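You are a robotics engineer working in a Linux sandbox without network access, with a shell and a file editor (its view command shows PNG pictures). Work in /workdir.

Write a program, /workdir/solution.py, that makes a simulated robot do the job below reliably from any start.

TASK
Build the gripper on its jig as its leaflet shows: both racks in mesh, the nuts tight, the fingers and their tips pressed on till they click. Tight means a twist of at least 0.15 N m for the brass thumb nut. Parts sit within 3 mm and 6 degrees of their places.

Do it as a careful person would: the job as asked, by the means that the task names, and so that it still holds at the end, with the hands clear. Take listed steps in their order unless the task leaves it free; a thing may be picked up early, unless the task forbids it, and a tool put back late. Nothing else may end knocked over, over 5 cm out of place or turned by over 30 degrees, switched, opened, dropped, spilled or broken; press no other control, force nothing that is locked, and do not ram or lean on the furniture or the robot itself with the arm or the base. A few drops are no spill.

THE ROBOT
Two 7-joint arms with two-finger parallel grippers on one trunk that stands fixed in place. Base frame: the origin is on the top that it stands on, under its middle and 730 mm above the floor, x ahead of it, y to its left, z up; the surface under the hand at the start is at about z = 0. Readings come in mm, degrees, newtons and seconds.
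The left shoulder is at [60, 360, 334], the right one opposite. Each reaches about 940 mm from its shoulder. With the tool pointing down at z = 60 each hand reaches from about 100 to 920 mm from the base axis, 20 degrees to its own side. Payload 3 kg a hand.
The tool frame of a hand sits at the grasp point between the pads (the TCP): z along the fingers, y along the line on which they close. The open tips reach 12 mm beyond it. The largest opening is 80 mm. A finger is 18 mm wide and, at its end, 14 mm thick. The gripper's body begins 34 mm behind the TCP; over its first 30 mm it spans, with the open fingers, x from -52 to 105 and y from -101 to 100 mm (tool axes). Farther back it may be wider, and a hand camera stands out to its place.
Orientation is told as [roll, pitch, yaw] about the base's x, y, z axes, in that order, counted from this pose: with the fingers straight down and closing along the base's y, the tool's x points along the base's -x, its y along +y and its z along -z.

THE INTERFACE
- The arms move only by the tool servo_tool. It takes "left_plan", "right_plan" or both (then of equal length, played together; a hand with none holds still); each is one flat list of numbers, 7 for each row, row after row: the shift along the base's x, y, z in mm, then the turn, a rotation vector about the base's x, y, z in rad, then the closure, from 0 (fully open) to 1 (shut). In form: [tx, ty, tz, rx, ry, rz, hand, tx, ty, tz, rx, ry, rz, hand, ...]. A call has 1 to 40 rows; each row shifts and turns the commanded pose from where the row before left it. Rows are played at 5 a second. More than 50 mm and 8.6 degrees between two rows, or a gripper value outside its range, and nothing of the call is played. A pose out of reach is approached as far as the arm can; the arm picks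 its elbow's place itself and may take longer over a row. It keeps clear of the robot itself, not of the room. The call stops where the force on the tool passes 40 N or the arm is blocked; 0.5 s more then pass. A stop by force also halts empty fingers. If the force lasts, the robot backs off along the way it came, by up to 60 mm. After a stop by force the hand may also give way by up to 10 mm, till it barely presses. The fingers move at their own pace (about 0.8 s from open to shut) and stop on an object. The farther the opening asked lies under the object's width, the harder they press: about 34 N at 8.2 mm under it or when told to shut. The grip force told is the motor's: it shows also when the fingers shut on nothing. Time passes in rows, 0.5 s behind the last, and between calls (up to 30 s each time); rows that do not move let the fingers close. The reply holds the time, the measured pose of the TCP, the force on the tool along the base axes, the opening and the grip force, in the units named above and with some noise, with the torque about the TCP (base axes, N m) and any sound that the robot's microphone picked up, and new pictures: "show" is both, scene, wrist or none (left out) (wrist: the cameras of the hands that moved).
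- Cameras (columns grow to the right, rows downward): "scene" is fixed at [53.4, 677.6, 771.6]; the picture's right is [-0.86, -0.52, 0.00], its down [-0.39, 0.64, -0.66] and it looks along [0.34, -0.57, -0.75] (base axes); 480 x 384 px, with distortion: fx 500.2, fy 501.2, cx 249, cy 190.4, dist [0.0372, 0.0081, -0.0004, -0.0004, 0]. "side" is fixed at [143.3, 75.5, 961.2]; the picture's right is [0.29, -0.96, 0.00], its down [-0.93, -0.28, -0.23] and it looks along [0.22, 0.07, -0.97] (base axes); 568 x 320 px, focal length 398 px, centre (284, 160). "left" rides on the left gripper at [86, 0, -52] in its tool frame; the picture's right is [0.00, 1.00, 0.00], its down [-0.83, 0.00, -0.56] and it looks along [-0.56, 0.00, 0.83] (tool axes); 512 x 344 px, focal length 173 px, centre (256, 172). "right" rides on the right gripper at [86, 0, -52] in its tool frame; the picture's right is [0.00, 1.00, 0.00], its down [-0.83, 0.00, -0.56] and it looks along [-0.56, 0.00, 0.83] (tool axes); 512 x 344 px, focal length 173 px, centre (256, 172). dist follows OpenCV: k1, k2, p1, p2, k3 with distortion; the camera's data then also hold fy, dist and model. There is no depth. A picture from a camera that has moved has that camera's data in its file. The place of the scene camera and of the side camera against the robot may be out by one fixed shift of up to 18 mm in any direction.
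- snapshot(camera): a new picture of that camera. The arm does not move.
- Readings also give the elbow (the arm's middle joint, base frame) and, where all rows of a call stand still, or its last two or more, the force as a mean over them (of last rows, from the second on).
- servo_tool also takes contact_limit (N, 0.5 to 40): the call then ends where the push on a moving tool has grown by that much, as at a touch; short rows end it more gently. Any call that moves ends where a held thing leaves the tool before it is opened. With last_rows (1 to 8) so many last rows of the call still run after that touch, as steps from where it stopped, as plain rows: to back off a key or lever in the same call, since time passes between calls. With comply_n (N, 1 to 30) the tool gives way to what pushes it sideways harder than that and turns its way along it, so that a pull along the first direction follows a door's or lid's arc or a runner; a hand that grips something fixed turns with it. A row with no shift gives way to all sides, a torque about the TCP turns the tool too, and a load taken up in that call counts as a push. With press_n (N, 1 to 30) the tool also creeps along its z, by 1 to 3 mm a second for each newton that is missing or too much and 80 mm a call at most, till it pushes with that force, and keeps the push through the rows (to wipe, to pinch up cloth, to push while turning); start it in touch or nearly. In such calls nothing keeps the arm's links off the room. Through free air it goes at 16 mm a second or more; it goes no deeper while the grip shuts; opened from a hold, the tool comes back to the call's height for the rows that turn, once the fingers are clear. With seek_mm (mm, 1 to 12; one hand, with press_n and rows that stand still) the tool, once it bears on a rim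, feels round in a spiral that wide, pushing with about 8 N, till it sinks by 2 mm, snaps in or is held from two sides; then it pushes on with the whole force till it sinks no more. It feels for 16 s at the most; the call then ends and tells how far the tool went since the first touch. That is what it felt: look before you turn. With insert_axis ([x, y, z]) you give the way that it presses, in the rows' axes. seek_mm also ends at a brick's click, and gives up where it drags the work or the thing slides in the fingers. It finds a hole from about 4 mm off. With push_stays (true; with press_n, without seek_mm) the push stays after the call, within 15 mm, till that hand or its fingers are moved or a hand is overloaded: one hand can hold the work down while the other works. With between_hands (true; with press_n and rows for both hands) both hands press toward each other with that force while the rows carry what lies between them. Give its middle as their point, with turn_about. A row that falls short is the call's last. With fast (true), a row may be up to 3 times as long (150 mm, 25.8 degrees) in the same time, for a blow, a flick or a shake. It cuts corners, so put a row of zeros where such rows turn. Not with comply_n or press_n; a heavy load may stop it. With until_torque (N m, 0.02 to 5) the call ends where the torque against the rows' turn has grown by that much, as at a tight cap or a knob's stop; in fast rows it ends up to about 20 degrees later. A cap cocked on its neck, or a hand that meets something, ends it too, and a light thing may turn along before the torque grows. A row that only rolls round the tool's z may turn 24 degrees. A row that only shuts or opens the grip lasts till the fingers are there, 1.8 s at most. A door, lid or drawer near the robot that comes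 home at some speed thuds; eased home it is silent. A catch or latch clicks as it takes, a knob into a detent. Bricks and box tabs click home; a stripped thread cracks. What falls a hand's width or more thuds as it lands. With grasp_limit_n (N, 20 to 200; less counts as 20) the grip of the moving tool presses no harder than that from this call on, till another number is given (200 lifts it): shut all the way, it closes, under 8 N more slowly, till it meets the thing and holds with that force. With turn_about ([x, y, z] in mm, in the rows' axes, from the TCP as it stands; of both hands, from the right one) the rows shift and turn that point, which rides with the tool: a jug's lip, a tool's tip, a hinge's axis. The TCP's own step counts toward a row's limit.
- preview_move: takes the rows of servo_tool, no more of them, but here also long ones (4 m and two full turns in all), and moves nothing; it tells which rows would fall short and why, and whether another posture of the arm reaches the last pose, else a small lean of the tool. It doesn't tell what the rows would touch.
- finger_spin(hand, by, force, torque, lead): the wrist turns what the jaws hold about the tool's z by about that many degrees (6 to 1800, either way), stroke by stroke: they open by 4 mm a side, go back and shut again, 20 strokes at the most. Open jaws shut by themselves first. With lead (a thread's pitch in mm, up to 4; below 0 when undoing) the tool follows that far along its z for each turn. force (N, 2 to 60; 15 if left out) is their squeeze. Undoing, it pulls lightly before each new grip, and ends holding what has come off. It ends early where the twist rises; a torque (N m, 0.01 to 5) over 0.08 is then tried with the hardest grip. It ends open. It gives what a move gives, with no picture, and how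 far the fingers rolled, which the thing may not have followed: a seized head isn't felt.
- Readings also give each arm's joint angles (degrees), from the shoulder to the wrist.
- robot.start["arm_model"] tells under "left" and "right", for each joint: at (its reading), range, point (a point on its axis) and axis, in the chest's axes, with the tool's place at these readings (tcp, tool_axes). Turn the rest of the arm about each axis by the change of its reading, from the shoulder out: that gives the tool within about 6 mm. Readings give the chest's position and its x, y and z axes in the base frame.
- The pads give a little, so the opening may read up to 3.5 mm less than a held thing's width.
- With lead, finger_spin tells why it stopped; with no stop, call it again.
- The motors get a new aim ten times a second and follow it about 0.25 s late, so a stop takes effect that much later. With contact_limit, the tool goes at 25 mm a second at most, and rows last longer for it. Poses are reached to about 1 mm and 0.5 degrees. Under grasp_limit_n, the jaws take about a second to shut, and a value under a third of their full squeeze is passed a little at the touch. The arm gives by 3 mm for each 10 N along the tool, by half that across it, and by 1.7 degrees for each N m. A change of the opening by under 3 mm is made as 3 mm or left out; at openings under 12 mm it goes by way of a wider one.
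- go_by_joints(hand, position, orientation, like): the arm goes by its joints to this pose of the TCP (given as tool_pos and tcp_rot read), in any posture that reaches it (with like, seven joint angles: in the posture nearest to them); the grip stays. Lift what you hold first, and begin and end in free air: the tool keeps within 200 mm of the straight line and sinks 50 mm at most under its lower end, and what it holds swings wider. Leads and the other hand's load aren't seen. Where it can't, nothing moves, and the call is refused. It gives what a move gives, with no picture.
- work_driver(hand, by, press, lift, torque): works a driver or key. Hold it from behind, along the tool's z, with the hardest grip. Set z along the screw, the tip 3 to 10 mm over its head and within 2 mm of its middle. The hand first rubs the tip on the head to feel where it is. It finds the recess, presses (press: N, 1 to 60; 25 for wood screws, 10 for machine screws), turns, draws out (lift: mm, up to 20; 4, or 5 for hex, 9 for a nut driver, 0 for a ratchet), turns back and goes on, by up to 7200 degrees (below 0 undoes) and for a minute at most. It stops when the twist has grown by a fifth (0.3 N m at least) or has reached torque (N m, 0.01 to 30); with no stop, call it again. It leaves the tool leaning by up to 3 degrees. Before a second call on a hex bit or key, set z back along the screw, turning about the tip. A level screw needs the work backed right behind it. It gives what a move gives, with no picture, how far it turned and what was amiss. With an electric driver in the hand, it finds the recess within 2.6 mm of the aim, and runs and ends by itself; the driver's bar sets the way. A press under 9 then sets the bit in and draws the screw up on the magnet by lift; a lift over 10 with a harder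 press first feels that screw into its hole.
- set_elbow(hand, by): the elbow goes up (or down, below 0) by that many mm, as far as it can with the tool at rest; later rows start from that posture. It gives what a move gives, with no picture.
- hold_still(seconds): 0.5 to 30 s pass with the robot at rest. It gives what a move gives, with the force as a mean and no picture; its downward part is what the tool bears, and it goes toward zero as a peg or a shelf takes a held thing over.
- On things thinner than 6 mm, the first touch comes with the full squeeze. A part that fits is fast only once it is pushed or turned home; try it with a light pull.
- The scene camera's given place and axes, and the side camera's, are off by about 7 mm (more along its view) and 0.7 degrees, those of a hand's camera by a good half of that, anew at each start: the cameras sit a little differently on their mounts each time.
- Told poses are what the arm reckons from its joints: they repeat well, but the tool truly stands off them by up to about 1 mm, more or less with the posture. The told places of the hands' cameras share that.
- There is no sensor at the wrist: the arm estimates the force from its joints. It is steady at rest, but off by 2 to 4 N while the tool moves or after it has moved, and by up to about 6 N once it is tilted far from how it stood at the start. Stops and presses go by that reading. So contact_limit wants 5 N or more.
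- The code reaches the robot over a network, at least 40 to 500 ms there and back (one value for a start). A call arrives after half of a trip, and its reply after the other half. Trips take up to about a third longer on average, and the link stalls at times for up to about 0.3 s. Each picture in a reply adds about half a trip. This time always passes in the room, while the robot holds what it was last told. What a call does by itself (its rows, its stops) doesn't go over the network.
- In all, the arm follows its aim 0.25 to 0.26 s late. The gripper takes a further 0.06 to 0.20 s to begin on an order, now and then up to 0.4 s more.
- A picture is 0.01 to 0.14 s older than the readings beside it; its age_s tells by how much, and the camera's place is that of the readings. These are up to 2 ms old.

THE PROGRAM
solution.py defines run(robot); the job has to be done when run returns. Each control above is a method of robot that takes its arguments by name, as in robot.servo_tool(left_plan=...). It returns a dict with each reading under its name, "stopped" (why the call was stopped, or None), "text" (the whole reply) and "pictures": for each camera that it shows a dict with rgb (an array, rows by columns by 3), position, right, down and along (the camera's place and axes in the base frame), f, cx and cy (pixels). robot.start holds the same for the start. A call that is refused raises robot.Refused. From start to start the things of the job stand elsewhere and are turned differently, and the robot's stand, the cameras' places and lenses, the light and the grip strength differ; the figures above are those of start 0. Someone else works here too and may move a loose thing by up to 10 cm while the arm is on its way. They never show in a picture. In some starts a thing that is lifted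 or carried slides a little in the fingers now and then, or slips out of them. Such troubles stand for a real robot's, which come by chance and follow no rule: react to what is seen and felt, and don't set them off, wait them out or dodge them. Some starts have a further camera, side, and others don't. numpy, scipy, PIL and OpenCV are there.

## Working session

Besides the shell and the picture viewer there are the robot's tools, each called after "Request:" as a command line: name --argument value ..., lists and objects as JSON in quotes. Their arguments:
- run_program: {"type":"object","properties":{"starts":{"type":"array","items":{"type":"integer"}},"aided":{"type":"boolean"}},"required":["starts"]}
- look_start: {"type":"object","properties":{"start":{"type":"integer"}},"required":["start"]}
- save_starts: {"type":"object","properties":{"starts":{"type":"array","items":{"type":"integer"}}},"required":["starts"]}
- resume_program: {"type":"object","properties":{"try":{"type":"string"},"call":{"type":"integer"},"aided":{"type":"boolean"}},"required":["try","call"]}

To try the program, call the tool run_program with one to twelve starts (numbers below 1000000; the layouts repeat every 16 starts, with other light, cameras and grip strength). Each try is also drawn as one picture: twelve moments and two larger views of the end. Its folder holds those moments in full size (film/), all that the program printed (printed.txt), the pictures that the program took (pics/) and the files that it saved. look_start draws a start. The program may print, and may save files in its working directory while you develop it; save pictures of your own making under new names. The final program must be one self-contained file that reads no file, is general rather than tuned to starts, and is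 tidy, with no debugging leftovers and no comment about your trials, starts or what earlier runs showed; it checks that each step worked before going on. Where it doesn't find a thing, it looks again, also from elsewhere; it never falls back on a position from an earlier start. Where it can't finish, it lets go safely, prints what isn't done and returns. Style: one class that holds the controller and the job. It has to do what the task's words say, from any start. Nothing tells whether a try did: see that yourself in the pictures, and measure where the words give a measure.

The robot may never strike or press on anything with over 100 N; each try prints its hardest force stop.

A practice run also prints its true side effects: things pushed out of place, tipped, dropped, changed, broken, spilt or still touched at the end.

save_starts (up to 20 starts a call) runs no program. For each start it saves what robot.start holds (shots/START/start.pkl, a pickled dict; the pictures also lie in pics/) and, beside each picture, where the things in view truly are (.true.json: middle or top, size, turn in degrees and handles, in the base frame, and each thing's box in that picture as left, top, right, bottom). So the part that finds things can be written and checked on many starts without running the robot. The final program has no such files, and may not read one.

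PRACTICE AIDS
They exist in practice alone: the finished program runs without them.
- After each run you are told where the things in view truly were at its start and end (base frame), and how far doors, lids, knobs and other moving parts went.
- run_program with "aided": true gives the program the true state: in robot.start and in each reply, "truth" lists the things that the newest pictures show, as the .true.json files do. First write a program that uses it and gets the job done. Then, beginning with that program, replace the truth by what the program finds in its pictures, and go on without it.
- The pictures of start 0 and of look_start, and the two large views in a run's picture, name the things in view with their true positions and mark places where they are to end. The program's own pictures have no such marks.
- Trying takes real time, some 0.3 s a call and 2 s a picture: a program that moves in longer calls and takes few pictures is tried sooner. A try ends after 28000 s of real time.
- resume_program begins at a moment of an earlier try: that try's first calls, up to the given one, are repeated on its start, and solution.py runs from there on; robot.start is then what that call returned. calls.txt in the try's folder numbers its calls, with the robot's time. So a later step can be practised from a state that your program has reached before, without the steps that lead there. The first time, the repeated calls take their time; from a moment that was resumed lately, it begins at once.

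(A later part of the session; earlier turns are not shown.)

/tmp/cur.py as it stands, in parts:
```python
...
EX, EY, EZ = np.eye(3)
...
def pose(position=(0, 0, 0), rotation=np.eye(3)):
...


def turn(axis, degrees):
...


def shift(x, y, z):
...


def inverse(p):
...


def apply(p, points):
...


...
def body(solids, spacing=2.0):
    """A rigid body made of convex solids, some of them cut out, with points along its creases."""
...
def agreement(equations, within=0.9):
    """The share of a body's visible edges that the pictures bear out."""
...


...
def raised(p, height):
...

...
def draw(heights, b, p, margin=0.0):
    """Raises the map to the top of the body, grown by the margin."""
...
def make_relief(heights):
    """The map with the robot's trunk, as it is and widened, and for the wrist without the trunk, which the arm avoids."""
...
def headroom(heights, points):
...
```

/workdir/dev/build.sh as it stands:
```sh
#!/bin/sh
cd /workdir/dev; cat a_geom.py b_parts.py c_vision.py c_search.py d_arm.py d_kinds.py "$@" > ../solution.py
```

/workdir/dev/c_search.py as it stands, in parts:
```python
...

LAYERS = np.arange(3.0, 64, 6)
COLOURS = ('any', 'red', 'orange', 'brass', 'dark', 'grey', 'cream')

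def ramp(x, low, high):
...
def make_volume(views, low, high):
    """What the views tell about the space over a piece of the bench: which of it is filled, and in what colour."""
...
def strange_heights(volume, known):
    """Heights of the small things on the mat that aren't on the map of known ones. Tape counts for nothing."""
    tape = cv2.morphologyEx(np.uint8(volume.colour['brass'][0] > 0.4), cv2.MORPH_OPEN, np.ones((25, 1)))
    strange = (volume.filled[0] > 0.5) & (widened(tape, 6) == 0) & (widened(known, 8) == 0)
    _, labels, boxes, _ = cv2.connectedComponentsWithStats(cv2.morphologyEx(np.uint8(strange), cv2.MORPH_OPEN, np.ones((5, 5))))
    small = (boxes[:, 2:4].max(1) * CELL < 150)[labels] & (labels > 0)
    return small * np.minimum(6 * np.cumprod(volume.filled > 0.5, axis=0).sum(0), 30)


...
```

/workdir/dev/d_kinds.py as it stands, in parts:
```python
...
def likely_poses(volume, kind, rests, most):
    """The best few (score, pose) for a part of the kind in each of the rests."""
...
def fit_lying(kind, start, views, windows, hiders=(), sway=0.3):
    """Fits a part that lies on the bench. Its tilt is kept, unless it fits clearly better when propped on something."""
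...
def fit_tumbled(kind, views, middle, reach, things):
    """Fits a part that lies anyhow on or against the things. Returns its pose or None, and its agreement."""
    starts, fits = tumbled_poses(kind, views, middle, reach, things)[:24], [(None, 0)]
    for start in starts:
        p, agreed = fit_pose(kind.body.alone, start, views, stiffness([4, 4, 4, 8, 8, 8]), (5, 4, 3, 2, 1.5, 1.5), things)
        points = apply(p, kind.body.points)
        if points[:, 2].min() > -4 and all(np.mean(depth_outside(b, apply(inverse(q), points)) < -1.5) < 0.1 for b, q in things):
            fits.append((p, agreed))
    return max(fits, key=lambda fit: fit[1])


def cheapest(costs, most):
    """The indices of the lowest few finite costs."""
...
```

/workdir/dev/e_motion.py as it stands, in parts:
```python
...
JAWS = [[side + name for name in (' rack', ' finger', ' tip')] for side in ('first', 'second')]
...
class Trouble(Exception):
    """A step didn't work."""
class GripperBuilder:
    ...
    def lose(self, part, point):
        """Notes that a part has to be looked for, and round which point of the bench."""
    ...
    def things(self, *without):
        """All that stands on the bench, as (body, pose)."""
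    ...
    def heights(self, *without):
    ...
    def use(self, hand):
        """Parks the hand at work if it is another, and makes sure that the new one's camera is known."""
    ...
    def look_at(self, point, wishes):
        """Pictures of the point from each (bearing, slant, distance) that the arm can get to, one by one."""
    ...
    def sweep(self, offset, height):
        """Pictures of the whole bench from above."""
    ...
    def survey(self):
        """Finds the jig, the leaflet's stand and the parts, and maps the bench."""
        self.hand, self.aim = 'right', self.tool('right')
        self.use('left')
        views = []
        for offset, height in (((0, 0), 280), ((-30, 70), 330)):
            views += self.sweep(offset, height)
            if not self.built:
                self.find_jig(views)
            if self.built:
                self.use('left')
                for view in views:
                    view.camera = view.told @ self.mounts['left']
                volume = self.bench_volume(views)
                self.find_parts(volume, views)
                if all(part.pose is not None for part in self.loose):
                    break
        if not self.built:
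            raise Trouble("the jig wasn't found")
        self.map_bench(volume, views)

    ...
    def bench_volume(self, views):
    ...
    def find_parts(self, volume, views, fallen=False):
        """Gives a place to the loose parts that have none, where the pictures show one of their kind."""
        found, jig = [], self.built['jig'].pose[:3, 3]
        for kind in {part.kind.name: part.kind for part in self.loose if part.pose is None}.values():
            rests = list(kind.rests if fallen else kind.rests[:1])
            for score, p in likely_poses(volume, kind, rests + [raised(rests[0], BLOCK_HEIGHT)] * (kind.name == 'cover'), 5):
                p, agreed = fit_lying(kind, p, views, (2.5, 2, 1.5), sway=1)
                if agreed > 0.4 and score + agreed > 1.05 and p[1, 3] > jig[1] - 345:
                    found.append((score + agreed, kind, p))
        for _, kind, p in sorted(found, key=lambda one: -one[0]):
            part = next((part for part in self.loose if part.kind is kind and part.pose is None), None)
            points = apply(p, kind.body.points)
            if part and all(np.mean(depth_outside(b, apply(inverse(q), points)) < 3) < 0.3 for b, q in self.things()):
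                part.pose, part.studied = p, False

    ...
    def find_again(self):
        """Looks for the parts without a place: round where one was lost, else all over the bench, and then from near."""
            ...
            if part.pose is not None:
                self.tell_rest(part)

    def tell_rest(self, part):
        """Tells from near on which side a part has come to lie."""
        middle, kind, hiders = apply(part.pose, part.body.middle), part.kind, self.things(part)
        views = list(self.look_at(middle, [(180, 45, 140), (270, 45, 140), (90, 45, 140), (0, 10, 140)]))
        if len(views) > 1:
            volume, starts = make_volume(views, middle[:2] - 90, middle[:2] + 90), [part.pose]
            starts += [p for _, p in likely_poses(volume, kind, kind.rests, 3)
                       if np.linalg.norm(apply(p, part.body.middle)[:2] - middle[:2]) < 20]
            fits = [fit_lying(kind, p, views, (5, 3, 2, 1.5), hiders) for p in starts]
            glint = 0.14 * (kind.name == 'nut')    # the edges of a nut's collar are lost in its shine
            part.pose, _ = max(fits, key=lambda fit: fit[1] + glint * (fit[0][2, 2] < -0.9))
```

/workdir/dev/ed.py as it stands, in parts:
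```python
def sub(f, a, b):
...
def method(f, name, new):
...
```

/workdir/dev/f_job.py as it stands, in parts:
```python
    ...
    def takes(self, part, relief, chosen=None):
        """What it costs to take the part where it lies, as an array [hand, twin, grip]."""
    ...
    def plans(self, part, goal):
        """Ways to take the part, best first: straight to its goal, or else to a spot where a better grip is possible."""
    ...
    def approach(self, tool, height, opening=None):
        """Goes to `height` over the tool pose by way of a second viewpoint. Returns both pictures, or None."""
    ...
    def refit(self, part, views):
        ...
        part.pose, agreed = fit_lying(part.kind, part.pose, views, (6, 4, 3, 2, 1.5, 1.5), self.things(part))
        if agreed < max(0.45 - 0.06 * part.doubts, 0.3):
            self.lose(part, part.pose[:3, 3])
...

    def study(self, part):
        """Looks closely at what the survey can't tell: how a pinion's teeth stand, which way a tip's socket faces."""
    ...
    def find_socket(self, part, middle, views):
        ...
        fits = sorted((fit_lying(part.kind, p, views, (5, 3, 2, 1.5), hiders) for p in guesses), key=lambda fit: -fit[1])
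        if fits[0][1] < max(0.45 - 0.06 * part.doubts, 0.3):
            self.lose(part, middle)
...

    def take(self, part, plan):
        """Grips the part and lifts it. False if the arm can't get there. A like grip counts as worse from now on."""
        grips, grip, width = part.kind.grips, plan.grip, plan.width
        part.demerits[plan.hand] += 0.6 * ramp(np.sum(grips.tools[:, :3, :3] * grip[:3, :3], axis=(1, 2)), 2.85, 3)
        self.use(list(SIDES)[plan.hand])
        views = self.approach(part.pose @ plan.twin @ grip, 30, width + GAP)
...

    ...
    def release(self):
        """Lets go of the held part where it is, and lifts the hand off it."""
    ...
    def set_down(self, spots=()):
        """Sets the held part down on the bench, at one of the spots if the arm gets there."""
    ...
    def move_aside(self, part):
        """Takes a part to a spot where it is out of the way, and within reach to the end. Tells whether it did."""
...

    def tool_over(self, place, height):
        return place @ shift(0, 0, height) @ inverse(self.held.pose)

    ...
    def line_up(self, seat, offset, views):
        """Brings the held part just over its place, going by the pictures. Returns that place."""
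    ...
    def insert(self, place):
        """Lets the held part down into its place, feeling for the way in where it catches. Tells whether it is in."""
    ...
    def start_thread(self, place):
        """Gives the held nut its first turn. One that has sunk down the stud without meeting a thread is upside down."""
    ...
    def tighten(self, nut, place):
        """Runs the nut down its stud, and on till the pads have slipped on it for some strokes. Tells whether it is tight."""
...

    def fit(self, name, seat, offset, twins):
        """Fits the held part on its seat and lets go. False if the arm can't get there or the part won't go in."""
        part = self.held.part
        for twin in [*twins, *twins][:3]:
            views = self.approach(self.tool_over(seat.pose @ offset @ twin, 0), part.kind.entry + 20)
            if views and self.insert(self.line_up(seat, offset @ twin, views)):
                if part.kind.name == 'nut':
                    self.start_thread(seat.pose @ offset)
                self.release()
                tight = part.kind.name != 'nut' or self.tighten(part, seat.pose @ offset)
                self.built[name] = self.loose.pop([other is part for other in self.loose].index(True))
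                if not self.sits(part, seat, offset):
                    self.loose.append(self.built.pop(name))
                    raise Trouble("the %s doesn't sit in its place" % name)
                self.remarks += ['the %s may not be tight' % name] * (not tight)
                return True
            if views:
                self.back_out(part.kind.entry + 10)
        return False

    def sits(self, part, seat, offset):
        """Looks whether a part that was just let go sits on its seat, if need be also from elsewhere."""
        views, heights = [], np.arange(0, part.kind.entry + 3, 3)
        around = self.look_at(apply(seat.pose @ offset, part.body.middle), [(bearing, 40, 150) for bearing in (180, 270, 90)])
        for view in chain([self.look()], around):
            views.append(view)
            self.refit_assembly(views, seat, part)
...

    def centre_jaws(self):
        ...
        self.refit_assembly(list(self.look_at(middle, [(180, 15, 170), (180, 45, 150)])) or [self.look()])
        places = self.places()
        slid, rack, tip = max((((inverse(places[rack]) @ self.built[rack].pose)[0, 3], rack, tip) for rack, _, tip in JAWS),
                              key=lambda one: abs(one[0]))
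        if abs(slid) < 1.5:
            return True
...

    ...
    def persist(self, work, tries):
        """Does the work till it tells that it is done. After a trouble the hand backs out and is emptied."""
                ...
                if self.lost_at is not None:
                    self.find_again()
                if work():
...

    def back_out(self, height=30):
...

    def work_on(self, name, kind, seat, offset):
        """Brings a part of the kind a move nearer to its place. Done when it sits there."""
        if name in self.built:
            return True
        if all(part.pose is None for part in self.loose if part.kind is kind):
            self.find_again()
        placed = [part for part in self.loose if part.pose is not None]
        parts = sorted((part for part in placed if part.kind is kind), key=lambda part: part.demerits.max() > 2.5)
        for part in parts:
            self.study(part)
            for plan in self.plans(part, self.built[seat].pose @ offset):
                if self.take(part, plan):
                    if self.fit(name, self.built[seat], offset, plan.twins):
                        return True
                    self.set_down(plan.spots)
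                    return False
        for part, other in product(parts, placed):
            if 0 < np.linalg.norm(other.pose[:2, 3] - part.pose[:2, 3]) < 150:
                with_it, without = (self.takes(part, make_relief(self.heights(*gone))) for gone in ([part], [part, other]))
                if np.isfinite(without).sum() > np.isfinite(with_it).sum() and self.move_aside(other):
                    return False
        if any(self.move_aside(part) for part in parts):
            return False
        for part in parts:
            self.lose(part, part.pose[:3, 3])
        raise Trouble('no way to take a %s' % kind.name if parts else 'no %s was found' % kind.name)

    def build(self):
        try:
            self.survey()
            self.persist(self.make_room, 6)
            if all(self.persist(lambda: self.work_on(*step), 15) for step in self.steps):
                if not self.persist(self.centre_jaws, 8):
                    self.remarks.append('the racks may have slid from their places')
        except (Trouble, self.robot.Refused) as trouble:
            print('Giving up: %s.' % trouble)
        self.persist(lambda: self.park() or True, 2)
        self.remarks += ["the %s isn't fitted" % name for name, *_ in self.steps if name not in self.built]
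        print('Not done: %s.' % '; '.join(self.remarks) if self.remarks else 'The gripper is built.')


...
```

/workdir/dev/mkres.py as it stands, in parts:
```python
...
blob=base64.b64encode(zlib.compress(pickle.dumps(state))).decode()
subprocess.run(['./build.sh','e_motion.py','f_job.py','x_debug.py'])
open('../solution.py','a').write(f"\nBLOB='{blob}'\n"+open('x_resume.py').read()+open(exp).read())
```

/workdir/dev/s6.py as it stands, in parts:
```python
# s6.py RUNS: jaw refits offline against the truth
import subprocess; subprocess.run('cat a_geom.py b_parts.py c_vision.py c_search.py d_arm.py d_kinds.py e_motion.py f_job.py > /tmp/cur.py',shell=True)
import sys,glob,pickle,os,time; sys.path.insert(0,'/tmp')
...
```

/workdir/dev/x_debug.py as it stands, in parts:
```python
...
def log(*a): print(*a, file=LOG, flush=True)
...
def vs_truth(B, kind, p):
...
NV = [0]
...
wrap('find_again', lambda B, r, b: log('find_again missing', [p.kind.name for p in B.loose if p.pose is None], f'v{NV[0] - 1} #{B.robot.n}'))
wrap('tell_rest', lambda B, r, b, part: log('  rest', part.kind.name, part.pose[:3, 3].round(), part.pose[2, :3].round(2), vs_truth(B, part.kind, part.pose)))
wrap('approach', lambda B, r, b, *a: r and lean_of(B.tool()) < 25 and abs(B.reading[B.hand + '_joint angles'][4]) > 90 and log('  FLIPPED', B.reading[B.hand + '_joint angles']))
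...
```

```bash
cd /workdir/dev; mkdir -p old5; cp [a-f]_*.py x_debug.py old5/; cat > /tmp/e1.py <<'EOF'
from ed import *
E, F, D = 'e_motion.py', 'f_job.py', 'd_kinds.py'
method(E, 'find_again', '''
    def missing(self):
        return [part for part in self.loose if part.pose is None]

    def find_again(self):
        """Looks for the parts without a place: round where one was lost, on the assembly, and all over the bench."""
        point, self.lost_at = self.lost_at, None
        if self.missing() and point is not None:
            self.find_on_bench(list(self.look_at(point, [(180, 5, 260), (270, 30, 250), (90, 30, 250), (180, 35, 230)])))
        if self.missing():
            self.find_on_assembly()
        if self.missing():
            self.use('left')
            self.searches += 1
            self.find_on_bench(self.sweep(apply(turn(EZ, 130 * self.searches), (0, 40, 0)), 260 + 35 * (self.searches % 3)))

    def find_on_bench(self, views):
        """Finds missing parts in the views. One that the survey took for a strange thing is wiped off the bench's map."""
        missing = self.missing()
        self.find_parts(self.bench_volume(views), views, fallen=True)
        for part in missing:
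            if part.pose is not None and not part.doubts:
                shadow = np.zeros_like(self.ground)
                draw(shadow, part.body, part.pose, 8)
                self.ground[(shadow > 0) & (self.ground <= STRANGE_HEIGHT)] = 0
            if part.pose is not None:
                self.tell_rest(part)

    def find_on_assembly(self):
        middle = apply(self.built['jig'].pose, (0, 0, 60))
        views = list(self.look_at(middle, [(180, 40, 205), (270, 40, 205), (90, 40, 205), (0, 20, 210), (225, 15, 200)]))
        for part in self.missing() * (len(views) > 2):
            p, agreed = fit_tumbled(part.kind, views, middle, 100, self.things())
            if agreed > max(0.6 - 0.02 * self.searches, 0.5) and np.median(headroom(self.ground, apply(p, part.body.hull))) > 0:
                part.pose, part.studied = p, False
''')
method(E, 'tell_rest', '''
    def tell_rest(self, part):
        """Tells from near on which side a part has come to lie, or how it leans on something."""
        middle, kind, hiders = apply(part.pose, part.body.middle), part.kind, self.things(part)
        views = list(self.look_at(middle, [(180, 45, 140), (270, 45, 140), (90, 45, 140), (0, 10, 140)]))
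        if len(views) > 1:
            volume, starts = make_volume(views, middle[:2] - 90, middle[:2] + 90), [part.pose]
            starts += [p for _, p in likely_poses(volume, kind, kind.rests, 3)
                       if np.linalg.norm(apply(p, part.body.middle)[:2] - middle[:2]) < 20]
            fits = [fit_lying(kind, p, views, (5, 3, 2, 1.5), hiders) for p in starts]
            glint = 0.14 * (kind.name == 'nut')    # the edges of a nut's collar are lost in its shine
            part.pose, agreed = max(fits, key=lambda fit: fit[1] + glint * (fit[0][2, 2] < -0.9))
            leaning, better = fit_tumbled(kind, views, middle, 70, hiders) if agreed + glint < 0.62 else (None, 0)
            if better > max(agreed + glint + 0.12, 0.55):
                part.pose = leaning
            elif agreed < least_agreement(part):
                self.lose(part, middle)
''')
sub(E, "if all(part.pose is not None for part in self.loose):\n                    break", "if not self.missing():\n                    break")
sub(E, "{part.kind.name: part.kind for part in self.loose if part.pose is None}", "{part.kind.name: part.kind for part in self.missing()}")
sub(E, "next((part for part in self.loose if part.kind is kind and part.pose is None), None)", "next((part for part in self.missing() if part.kind is kind), None)")
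sub('c_search.py', "LAYERS = np.arange(3.0, 64, 6)\n", "LAYERS, STRANGE_HEIGHT = np.arange(3.0, 64, 6), 30\n")
sub('c_search.py', "axis=0).sum(0), 30)", "axis=0).sum(0), STRANGE_HEIGHT)")
sub(D, "    return max(fits, key=lambda fit: fit[1])\n\n\ndef cheapest", '''    return max(fits, key=lambda fit: fit[1] + 0.03 * fit[0][2, 2])


def least_agreement(part):
    """How well a loose part has to fit the pictures. The more often it was lost, the less is asked."""
    return max(0.45 - 0.06 * part.doubts, 0.3)


def cheapest''')
sub(D, "[(None, 0)]\n", "[(np.eye(4), 0)]\n")
sub(D, "Returns its pose or None, and its agreement.", "Returns its pose and its agreement.")
sub(F, "if agreed < max(0.45 - 0.06 * part.doubts, 0.3):", "if agreed < least_agreement(part):")
sub(F, "if fits[0][1] < max(0.45 - 0.06 * part.doubts, 0.3):", "if fits[0][1] < least_agreement(part):")
sub(F, "        part.demerits[plan.hand] += 0.6 * ramp(np.sum(grips.tools[:, :3, :3] * grip[:3, :3], axis=(1, 2)), 2.85, 3)\n",
 "        alike = ramp(np.sum(grips.tools[:, :3, :3] * grip[:3, :3], axis=(1, 2)), 2.85, 3)\n        part.demerits[plan.hand] += (0.6 + part.demerits[plan.hand] / 2) * alike\n")
method(F, 'fit', '''
    def fit(self, name, seat, offset, twins):
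        """Fits the held part on its seat and lets go. False if the arm can't get there or the part won't go in."""
        part = self.held.part
        for twin in [*twins, *twins][:3]:
            views = self.approach(self.tool_over(seat.pose @ offset @ twin, 0), part.kind.entry + 20)
            if views and self.insert(self.line_up(seat, offset @ twin, views)):
                if part.kind.name == 'nut':
                    self.start_thread(seat.pose @ offset)
                self.release()
                tight = part.kind.name != 'nut' or self.tighten(part, seat.pose @ offset)
                self.confirm(name, part, seat, offset)
                self.remarks += ['the %s may not be tight' % name] * (not tight)
                return True
            if views:
                self.back_out(part.kind.entry + 10)
                part.studied = False
        return False

    def confirm(self, name, part, seat, offset):
        """Counts the part as built if it is seen to sit on its seat. Else it counts as loose, and Trouble is raised."""
        self.built[name], self.loose = part, [other for other in self.loose if other is not part]
        if not self.sits(part, seat, offset):
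            self.loose.append(self.built.pop(name))
            raise Trouble("the %s doesn't sit in its place" % name)
''')
sub(F, "Looks whether a part that was just let go sits on its seat, if need be also from elsewhere.", "Looks whether a part sits on its seat, if need be also from elsewhere.")
sub(F, '''        places = self.places()
        slid, rack, tip = max((((inverse(places[rack]) @ self.built[rack].pose)[0, 3], rack, tip) for rack, _, tip in JAWS),
                              key=lambda one: abs(one[0]))
''', '''        rack, _, tip = max(JAWS, key=lambda names: abs(self.slide(names[0])))
        places, slid = self.places(), self.slide(rack)
''')
sub(F, '''    def tool_over(self''', '''    def slide(self, rack):
        """How far the rack of that name stands from its place, along its length."""
        return (inverse(self.places()[rack]) @ self.built[rack].pose)[0, 3]

    def tool_over(self''')
method(F, 'work_on', '''
    def work_on(self, name, kind, seat, offset):
        """Brings a part of the kind a move nearer to its place. Done when it sits there."""
        if all(part.pose is None for part in self.loose if part.kind is kind):
            self.find_again()
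        goal, placed = seat.pose @ offset, [part for part in self.loose if part.pose is not None]
        parts = sorted((part for part in placed if part.kind is kind),
                       key=lambda part: (np.linalg.norm(part.pose[:2, 3] - goal[:2, 3]) > 40, part.demerits.max() > 2.5))
        for part in parts:
            off = apply(part.pose, part.body.middle) - apply(goal, part.body.middle)
            if np.linalg.norm(off * [0.5, 0.5, 1]) < 1.9 and not kind.press and kind.name != 'nut':
                self.confirm(name, part, seat, offset)
                return True
            self.study(part)
            for plan in self.plans(part, goal):
                if self.take(part, plan):
                    if self.fit(name, seat, offset, plan.twins):
                        return True
                    self.set_down(plan.spots)
                    return False
        for part, other in product(parts, placed):
            if 0 < np.linalg.norm(other.pose[:2, 3] - part.pose[:2, 3]) < 150:
                with_it, without = (self.takes(part, make_relief(self.heights(*gone))) for gone in ([part], [part, other]))
                if np.isfinite(without).sum() > np.isfinite(with_it).sum() and self.move_aside(other):
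                    return False
        if any(self.move_aside(part) for part in parts):
            return False
        for part in parts:
            self.lose(part, part.pose[:3, 3])
        raise Trouble('no way to take a %s' % kind.name if parts else 'no %s was found' % kind.name)

    def advance(self):
        """Works on the first step that isn't done. Pinion and racks are checked anew as long as no cover holds them."""
        for name, kind, seat, offset in self.steps:
            if name not in self.built:
                if name == 'second rack' and abs(self.slide('first rack')) > 1.5:
                    offset = offset @ shift(self.slide('first rack'), 0, 0)
                return self.work_on(name, kind, self.built[seat], offset)
            if kind.name in ('pinion', 'rack') and 'first rack' in self.built and 'cover' not in self.built:
                self.confirm(name, self.built[name], self.built[seat], offset)
        return True
''')
sub(F, "if all(self.persist(lambda: self.work_on(*step), 15) for step in self.steps):", "if all(self.persist(self.advance, 15) for _ in 2 * self.steps):")
sub('x_debug.py', "log('  rest', part.kind.name, part.pose[:3, 3].round(), part.pose[2, :3].round(2), vs_truth(B, part.kind, part.pose)))", "log('  rest', part.kind.name, *(['none'] if part.pose is None else [part.pose[:3, 3].round(), part.pose[2, :3].round(2), vs_truth(B, part.kind, part.pose)]), f'v{NV[0] - 1}'))\nwrap('find_on_assembly', lambda B, r, b: log('  rest on assembly, missing', [p.kind.name for p in B.missing()], f'v{NV[0] - 1}'))\n_tumbled = fit_tumbled\ndef fit_tumbled(kind, *a):\n    r = _tumbled(kind, *a); log('  rest tumbled', kind.name, r[0][:3, 3].round(), r[0][2, :3].round(2), round(float(r[1]), 2)); return r")
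EOF
python /tmp/e1.py && ./build.sh e_motion.py f_job.py x_debug.py && python -c "import sys; sys.path.insert(0,'..'); import solution" ; cat > y2.py <<'EOF'
def experiment(B):
    B.survey = lambda: None
    B.make_room = lambda: True
    B.build()
EOF
sed -n 1,40p ../runs/028_start58/log.txt | cut -c1-150 | grep -n -E "DONE|confirm"; grep -n -E "DONE|confirm" ../runs/028_start58/log.txt | cut -c1-170; grep -n snapshot ../runs/028_start58/calls.txt | sed -n 50,60p
```

```text
78:  confirm True v27 [ 0.1  0.  -0.   0.   0.  -0. ] 0.64 est-true [-0.9  0.1 -0.8] yaw 90.0/101.0 tilt 0.2/0
79:DONE motor #187 t=216.7 cpu=32
91:  confirm True v33 [ 1.   0.6  0.1 -0.   0.  -0.3] 0.72 est-true [-0.2  0.4 -0.7] yaw 89.7/-90.0 tilt 0.1/0
92:DONE housing #223 t=265.9 cpu=32
104:  confirm True v39 [ 0.6 -0.2  0.1 -0.   0.   0.2] 0.78 est-true [-1.4 -0.4 -0.3] yaw 90.2/90.0 tilt 0.2/0
105:DONE guide #259 t=312.0 cpu=34
119:  confirm True v46 [ 0.4 -0.5  0.   0.   0.   0. ] 0.62 est-true [-0.5  0.3 -0.5] yaw 90.0/90.0 tilt 0.4/0
120:DONE pinion #294 t=360.4 cpu=39
132:  confirm True v52 [ 0.5 -0.3  0.  -0.   0.5  0.1] 0.66 est-true [-1.   0.8  0.1] yaw 91.1/91.0 tilt 0.1/0
133:DONE first rack #329 t=407.2 cpu=41
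145:  confirm True v58 [-0.  -1.2  0.   0.   0.6 -0. ] 0.63 est-true [-0.5  0.6 -0.5] yaw -89.2/-89.0 tilt 0.4/0
146:DONE second rack #369 t=461.9 cpu=43
330:  confirm False v144 False 0.28 
316:316 391.3 s snapshot
319:319 393.8 s snapshot
323:323 398.2 s snapshot
329:329 407.4 s snapshot
337:337 422.1 s snapshot
340:340 424.8 s snapshot
352:352 440.9 s snapshot
355:355 443.1 s snapshot
359:359 447.6 s snapshot
369:369 462.1 s snapshot
373:373 468.7 s snapshotTraceback (most recent call last):
  File "/tmp/e1.py", line 1, in <module>
    from ed import *
ModuleNotFoundError: No module named 'ed'
```

```bash
cd /workdir/dev; sed -i 's/key=lambda part: (np.linalg.norm(part.pose\[:2, 3\] - goal\[:2, 3\]) > 40, part.demerits.max() > 2.5))/key=lambda part: (self.from_jig(part) > 70, part.demerits.max() > 2.5))/' /tmp/e1.py; cat >> /tmp/e1.py <<'EOF'
sub(F, "if part.pose is not None and np.linalg.norm(part.pose[:2, 3] - self.built['jig'].pose[:2, 3]) < 200:", "if part.pose is not None and self.from_jig(part) < 200:")
sub(F, "    def hemmed_in(self):", '''    def from_jig(self, part):
        return np.linalg.norm(part.pose[:2, 3] - self.built['jig'].pose[:2, 3])

    def hemmed_in(self):''')
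EOF
PYTHONPATH=. python /tmp/e1.py && ./build.sh e_motion.py f_job.py x_debug.py && python -c "import sys; sys.path.insert(0,'..'); import solution" && python mkres.py 028_start58 52+ y2.py; ls ../runs/028_start58/*.txt
```

```text
../runs/028_start58/calls.txt
../runs/028_start58/log.txt
../runs/028_start58/printed.txt
```

Request:
resume_program --try "028_start58" --call 329 --aided true

```text
start 58: the program ran to its end; ended at 1843 s after 857 calls; force stops 0; side effects: none; picture: runs/035_start58/film.png
truly, at the start (base frame, mm): gear motor middle [176.0, 268.0, 32.0], turned 98.0 degrees; motor housing middle [426.0, 300.0, 18.0], turned -152.0 degrees; rack guide middle [274.0, 186.0, 7.0], turned -174.0 degrees; brass pinion middle [362.0, -176.0, 12.0], turned 147.0 degrees; slotted cover middle [400.0, -47.0, 3.0], turned -88.0 degrees; toothed rack middle [400.0, 420.0, 16.0], turned 60.0 degrees; toothed rack middle [276.0, 86.0, 16.0], turned -85.0 degrees; brass thumb nut middle [311.0, 354.0, 8.0], turned 123.0 degrees; gripper finger middle [112.0, 129.0, 6.0], turned -79.0 degrees; rubber fingertip middle [215.0, 60.0, 8.0], turned -10.0 degrees; brass thumb nut middle [162.0, 212.0, 8.0], turned 26.0 degrees; gripper finger middle [426.0, -191.0, 6.0], turned 66.0 degrees; rubber fingertip middle [261.0, -48.0, 8.0], turned 86.0 degrees; gripper leaflet middle [644.0, 147.0, 133.0], turned -91.0 degrees; idler wheel middle [487.0, -280.0, 6.0], turned -90.0 degrees; motor bridge middle [367.0, -265.0, 5.0], turned -90.0 degrees
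truly, at the end (base frame, mm): motor housing middle [397.0, 125.0, 43.0], turned -89.0 degrees; rack guide middle [397.0, 125.0, 68.0], turned 90.0 degrees; brass pinion middle [397.0, 126.0, 77.0], turned -84.0 degrees; slotted cover middle [396.0, 124.0, 78.0], turned -89.0 degrees; toothed rack middle [410.0, 111.0, 81.0], turned 90.0 degrees; toothed rack middle [383.0, 141.0, 81.0], turned -89.0 degrees; brass thumb nut middle [364.0, 125.0, 89.0], turned 135.0 degrees; gripper finger middle [400.0, 91.0, 115.0], turned 90.0 degrees; rubber fingertip middle [392.0, 95.0, 142.0], turned -90.0 degrees; brass thumb nut middle [430.0, 125.0, 89.0], turned 117.0 degrees; gripper finger middle [392.0, 161.0, 115.0], turned -89.0 degrees; rubber fingertip middle [399.0, 157.0, 141.0], turned 90.0 degrees; turntable base middle [407.0, -545.0, 48.0], turned -90.0 degrees; black knurled nut middle [257.0, -540.0, 8.0], turned -90.0 degrees; drive roller middle [257.0, -485.0, 7.0], turned -90.0 degrees; black knurled nut middle [257.0, -595.0, 8.0], turned -90.0 degrees
truly, parts that move: top grey drawer unit drawer slides from 0 (shut) to 455 (open) mm: 0 at the start, 0 to 0 on the way, 0 at the end
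Trying again: the pinion doesn't sit in its place.
Trying again: the second rack doesn't sit in its place.
Trying again: a finger is not where it was.
The gripper is built.
```

```bash
cd /workdir; grep -n -v "^    sink\|^  held\|preview" runs/035_start58/log.txt | cut -c1-190 | head -60
```

```text
1:  assembly [ 0.  -0.2  0.1  0.  -0.1  0.1] seat [-0.2 -0.1 -0.   0.  -0.   0. ] 0.25
2:  assembly [ 0.  -0.  -0.2  0.  -0.1  0.1] seat [-0.1 -0.2 -0.   0.  -0.   0. ] 0.4
3:  assembly [-0.2 -0.1 -0.4 -0.   0.1  0.1] seat [-0.  -0.1 -0.   0.  -0.   0. ] 0.45
4:  assembly [-0.2 -0.1 -0.4  0.   0.   0.1] seat [-0.  -0.1  0.   0.  -0.   0. ] 0.5
5:  lose pinion [395. 126.  65.] from jig [-0.  0.]
6:  confirm False v3 False 0.32 
7:PRINT Trying again: the pinion doesn't sit in its place. v3 agreed 0.32
8:  rest tumbled pinion [400. 126.  82.] [-1.  -0.1  0. ] 0.81
9:  rest on assembly, missing [] v12
10:find_again missing [] v12 #41
11:  refit pinion v13 [-0.1  0.9 -0.1  0.   0.  -0.8] 0.81 est-true [-0.2  1.2 -0.4] yaw -90.0/87.0 tilt 89.5/88
12:  study pinion v13 est-true [-0.2  1.2 -0.4] yaw -90.0/87.0 tilt 89.5/88
13:  refit pinion v15 [ 0.1 -0.2  0.2 -0.  -0.  -0.8] 0.8 est-true [-0.2  0.8 -0.2] yaw -90.7/87.0 tilt 89.5/88
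14:  take True 0  lean 38.0 w 12.8 spot [array([305.,   9.])] #56
15:  set_down [305.   3.  55.] #63
16:  refit pinion v16 [-1.7  0.9 -0.1 -0.   0.   0. ] 0.86 est-true [-0.6  1.  -0.1] yaw -60.0/-142.0 tilt 0.0/0
17:  study pinion v16 est-true [-0.6  1.  -0.1] yaw -69.5/-142.0 tilt 0.0/0
18:  refit pinion v18 [ 0.3 -0.5 -0.  -0.  -0.   0. ] 0.83 est-true [-0.3  0.4 -0.1] yaw -69.5/-142.0 tilt 0.0/0
19:  take True 0  lean 7.0 w 13.0 spot [] #83
21:  assembly [-0.  -0.   0.1  0.   0.   0. ] seat [ 0.1  0.1 -0.  -0.   0.  -0. ] 0.6
24:  assembly [ 0.1 -0.   0.1  0.  -0.  -0. ] seat [ 0.1  0.1  0.  -0.   0.  -0. ] 0.61
28:  assembly [ 0.2  0.1 -0.2 -0.1 -0.3 -0.1] seat [ 0.1 -0.1  0.   0.   0.   0. ] 0.12
29:  confirm True v22 [ 0.5 -0.2  0.   0.   0.   0. ] 0.78 est-true [-0.7  0.1 -0.2] yaw 89.9/-90.0 tilt 0.5/0
30:DONE pinion #103 t=604.8 cpu=46
31:  assembly [ 0.2  0.1 -0.2 -0.  -0.2 -0. ] seat [-0.  0. -0.  0.  0.  0.] 0.0
32:  confirm True v23 [ 0.5 -0.2  0.  -0.   0.  -0. ] 0.77 est-true [-0.7  0.1 -0.2] yaw 89.9/-90.0 tilt 0.5/0
33:  assembly [ 0.3  0.1 -0.2 -0.  -0.3 -0.1] seat [-0.1  0.1  0.   0.   0.  -0.4] 0.82
34:  confirm True v24 [ 0.4  1.4  0.   0.   0.4 -0. ] 0.74 est-true [-0.6  0.4  0.3] yaw 89.8/90.0 tilt 0.3/0
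35:  assembly [-0.1  0.1 -0.1 -0.  -0.1 -0.1] seat [-0.1  0.1  0.   0.   0.   0. ] 0.82
36:  assembly [ 0.   0.1 -0.2 -0.1 -0.1 -0.1] seat [-0.1  0.   0.   0.   0.   0. ] 0.84
37:  assembly [ 0.1  0.1 -0.1 -0.1 -0.2 -0.1] seat [-0.1  0.1  0.   0.   0.1  0. ] 0.84
38:  assembly [-0.  -0.  -0.2 -0.  -0.1 -0.1] seat [-0.1  0.1  0.1  0.1  0.   0. ] 0.83
39:  lose finger [383. 142.  65.] from jig [-13.  16.]
40:  confirm False v28 False 0.28 
41:PRINT Trying again: the second rack doesn't sit in its place. v28 agreed 0.28
42:  rest tumbled finger [398. 173.  88.] [0.5 0.9 0.1] 0.28
43:  rest on assembly, missing ['finger'] v37
44:  rest finger [ 405. -215.   12.] [-1.   0.  -0.2] est-true [-0.5  0.2 -0.2] yaw -114.3/66.0 tilt 101.9/103 v49
45:find_again missing [] v49 #183
46:  assembly [ 0.8  0.7  0.4 -0.   0.   0. ] seat [ 0.  0. -0.  0.  0.  0.] 0.0
47:  assembly [ 0.1  0.3 -0.3  0.1 -0.  -0. ] seat [ 0. -0.  0.  0.  0. -0.] 0.14
48:  confirm True v51 [ 0.1 -0.  -0.  -0.  -0.  -0. ] 0.75 est-true [-0.9  0.3 -0.3] yaw 89.9/-90.0 tilt 0.2/0
49:  assembly [-0.1  0.2 -0.4  0.1 -0.  -0.1] seat [-0.1 -0.   0.  -0.   0.  -0. ] 0.86
50:  confirm True v52 [ 0.2  1.4  0.   0.   0.2 -0. ] 0.71 est-true [-1.1  0.5  0. ] yaw 89.8/90.0 tilt 0.3/0
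51:  refit rack v54 [ 0.3 -0.  -0.1 -0.  -0.  -0.2] 0.78 est-true [-0.8  0.5  0.5] yaw -85.2/-85.0 tilt 0.0/0
52:  take True 1  lean 0.0 w 11.0 spot [] #203
54:  assembly [ 0.  -0.5 -0.4  0.1  0.1  0. ] seat [-0.1  0.  -0.   0.  -0.  -0. ] 0.79
57:  assembly [ 0.1 -0.6 -0.4  0.1  0.1  0. ] seat [-0. -0. -0. -0. -0.  0.] 0.77
61:  assembly [ 0.2 -0.5 -0.2  0.1  0.1 -0. ] seat [ 0.1  0.1 -0.  -0.1 -0.  -0.1] 0.79
62:  confirm True v58 [-0.   0.4  0.   0.   0.4 -0. ] 0.76 est-true [-1.1  0.4  0.2] yaw -90.2/-90.0 tilt 0.5/0
63:DONE second rack #223 t=815.0 cpu=84
64:  assembly [ 0.3 -0.5 -0.2  0.1  0.1 -0. ] seat [ 0. -0.  0. -0.  0.  0.] 0.0
65:  confirm True v59 [ 0.2 -0.2  0.   0.   0.   0. ] 0.67 est-true [-0.5  0.4 -0.1] yaw 89.9/-89.0 tilt 0.2/0
66:  assembly [ 0.3 -0.5 -0.2  0.1  0.1 -0. ] seat [ 0.  0. -0. -0. -0. -0.] 0.77
67:  confirm True v60 [ 0.2  1.4  0.  -0.   0.1 -0.1] 0.69 est-true [-0.8 -0.   0.2] yaw 89.7/90.0 tilt 0.2/0
68:  assembly [ 0.2 -0.5 -0.2  0.1  0.   0. ] seat [ 0.1 -0.  -0.  -0.  -0.  -0.1] 0.79
69:  confirm True v61 [-0.1  0.3  0.   0.   0.5 -0. ] 0.76 est-true [-1.   0.4  0.2] yaw -90.3/-90.0 tilt 0.5/0
70:  refit cover v63 [ 0.5 -0.4 -0.2 -0.  -0.  -0.1] 0.82 est-true [-1.2 -0.4  0.3] yaw 92.0/-88.0 tilt 0.0/0
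71:  take True 1  lean 0.0 w 46.0 spot [] #238
73:  assembly [-0.1 -0.9 -0.4  0.1  0.2  0.3] 0.72
```

```bash
cd /workdir/dev; ./build.sh e_motion.py f_job.py x_debug.py
```

```text
(no output)
```

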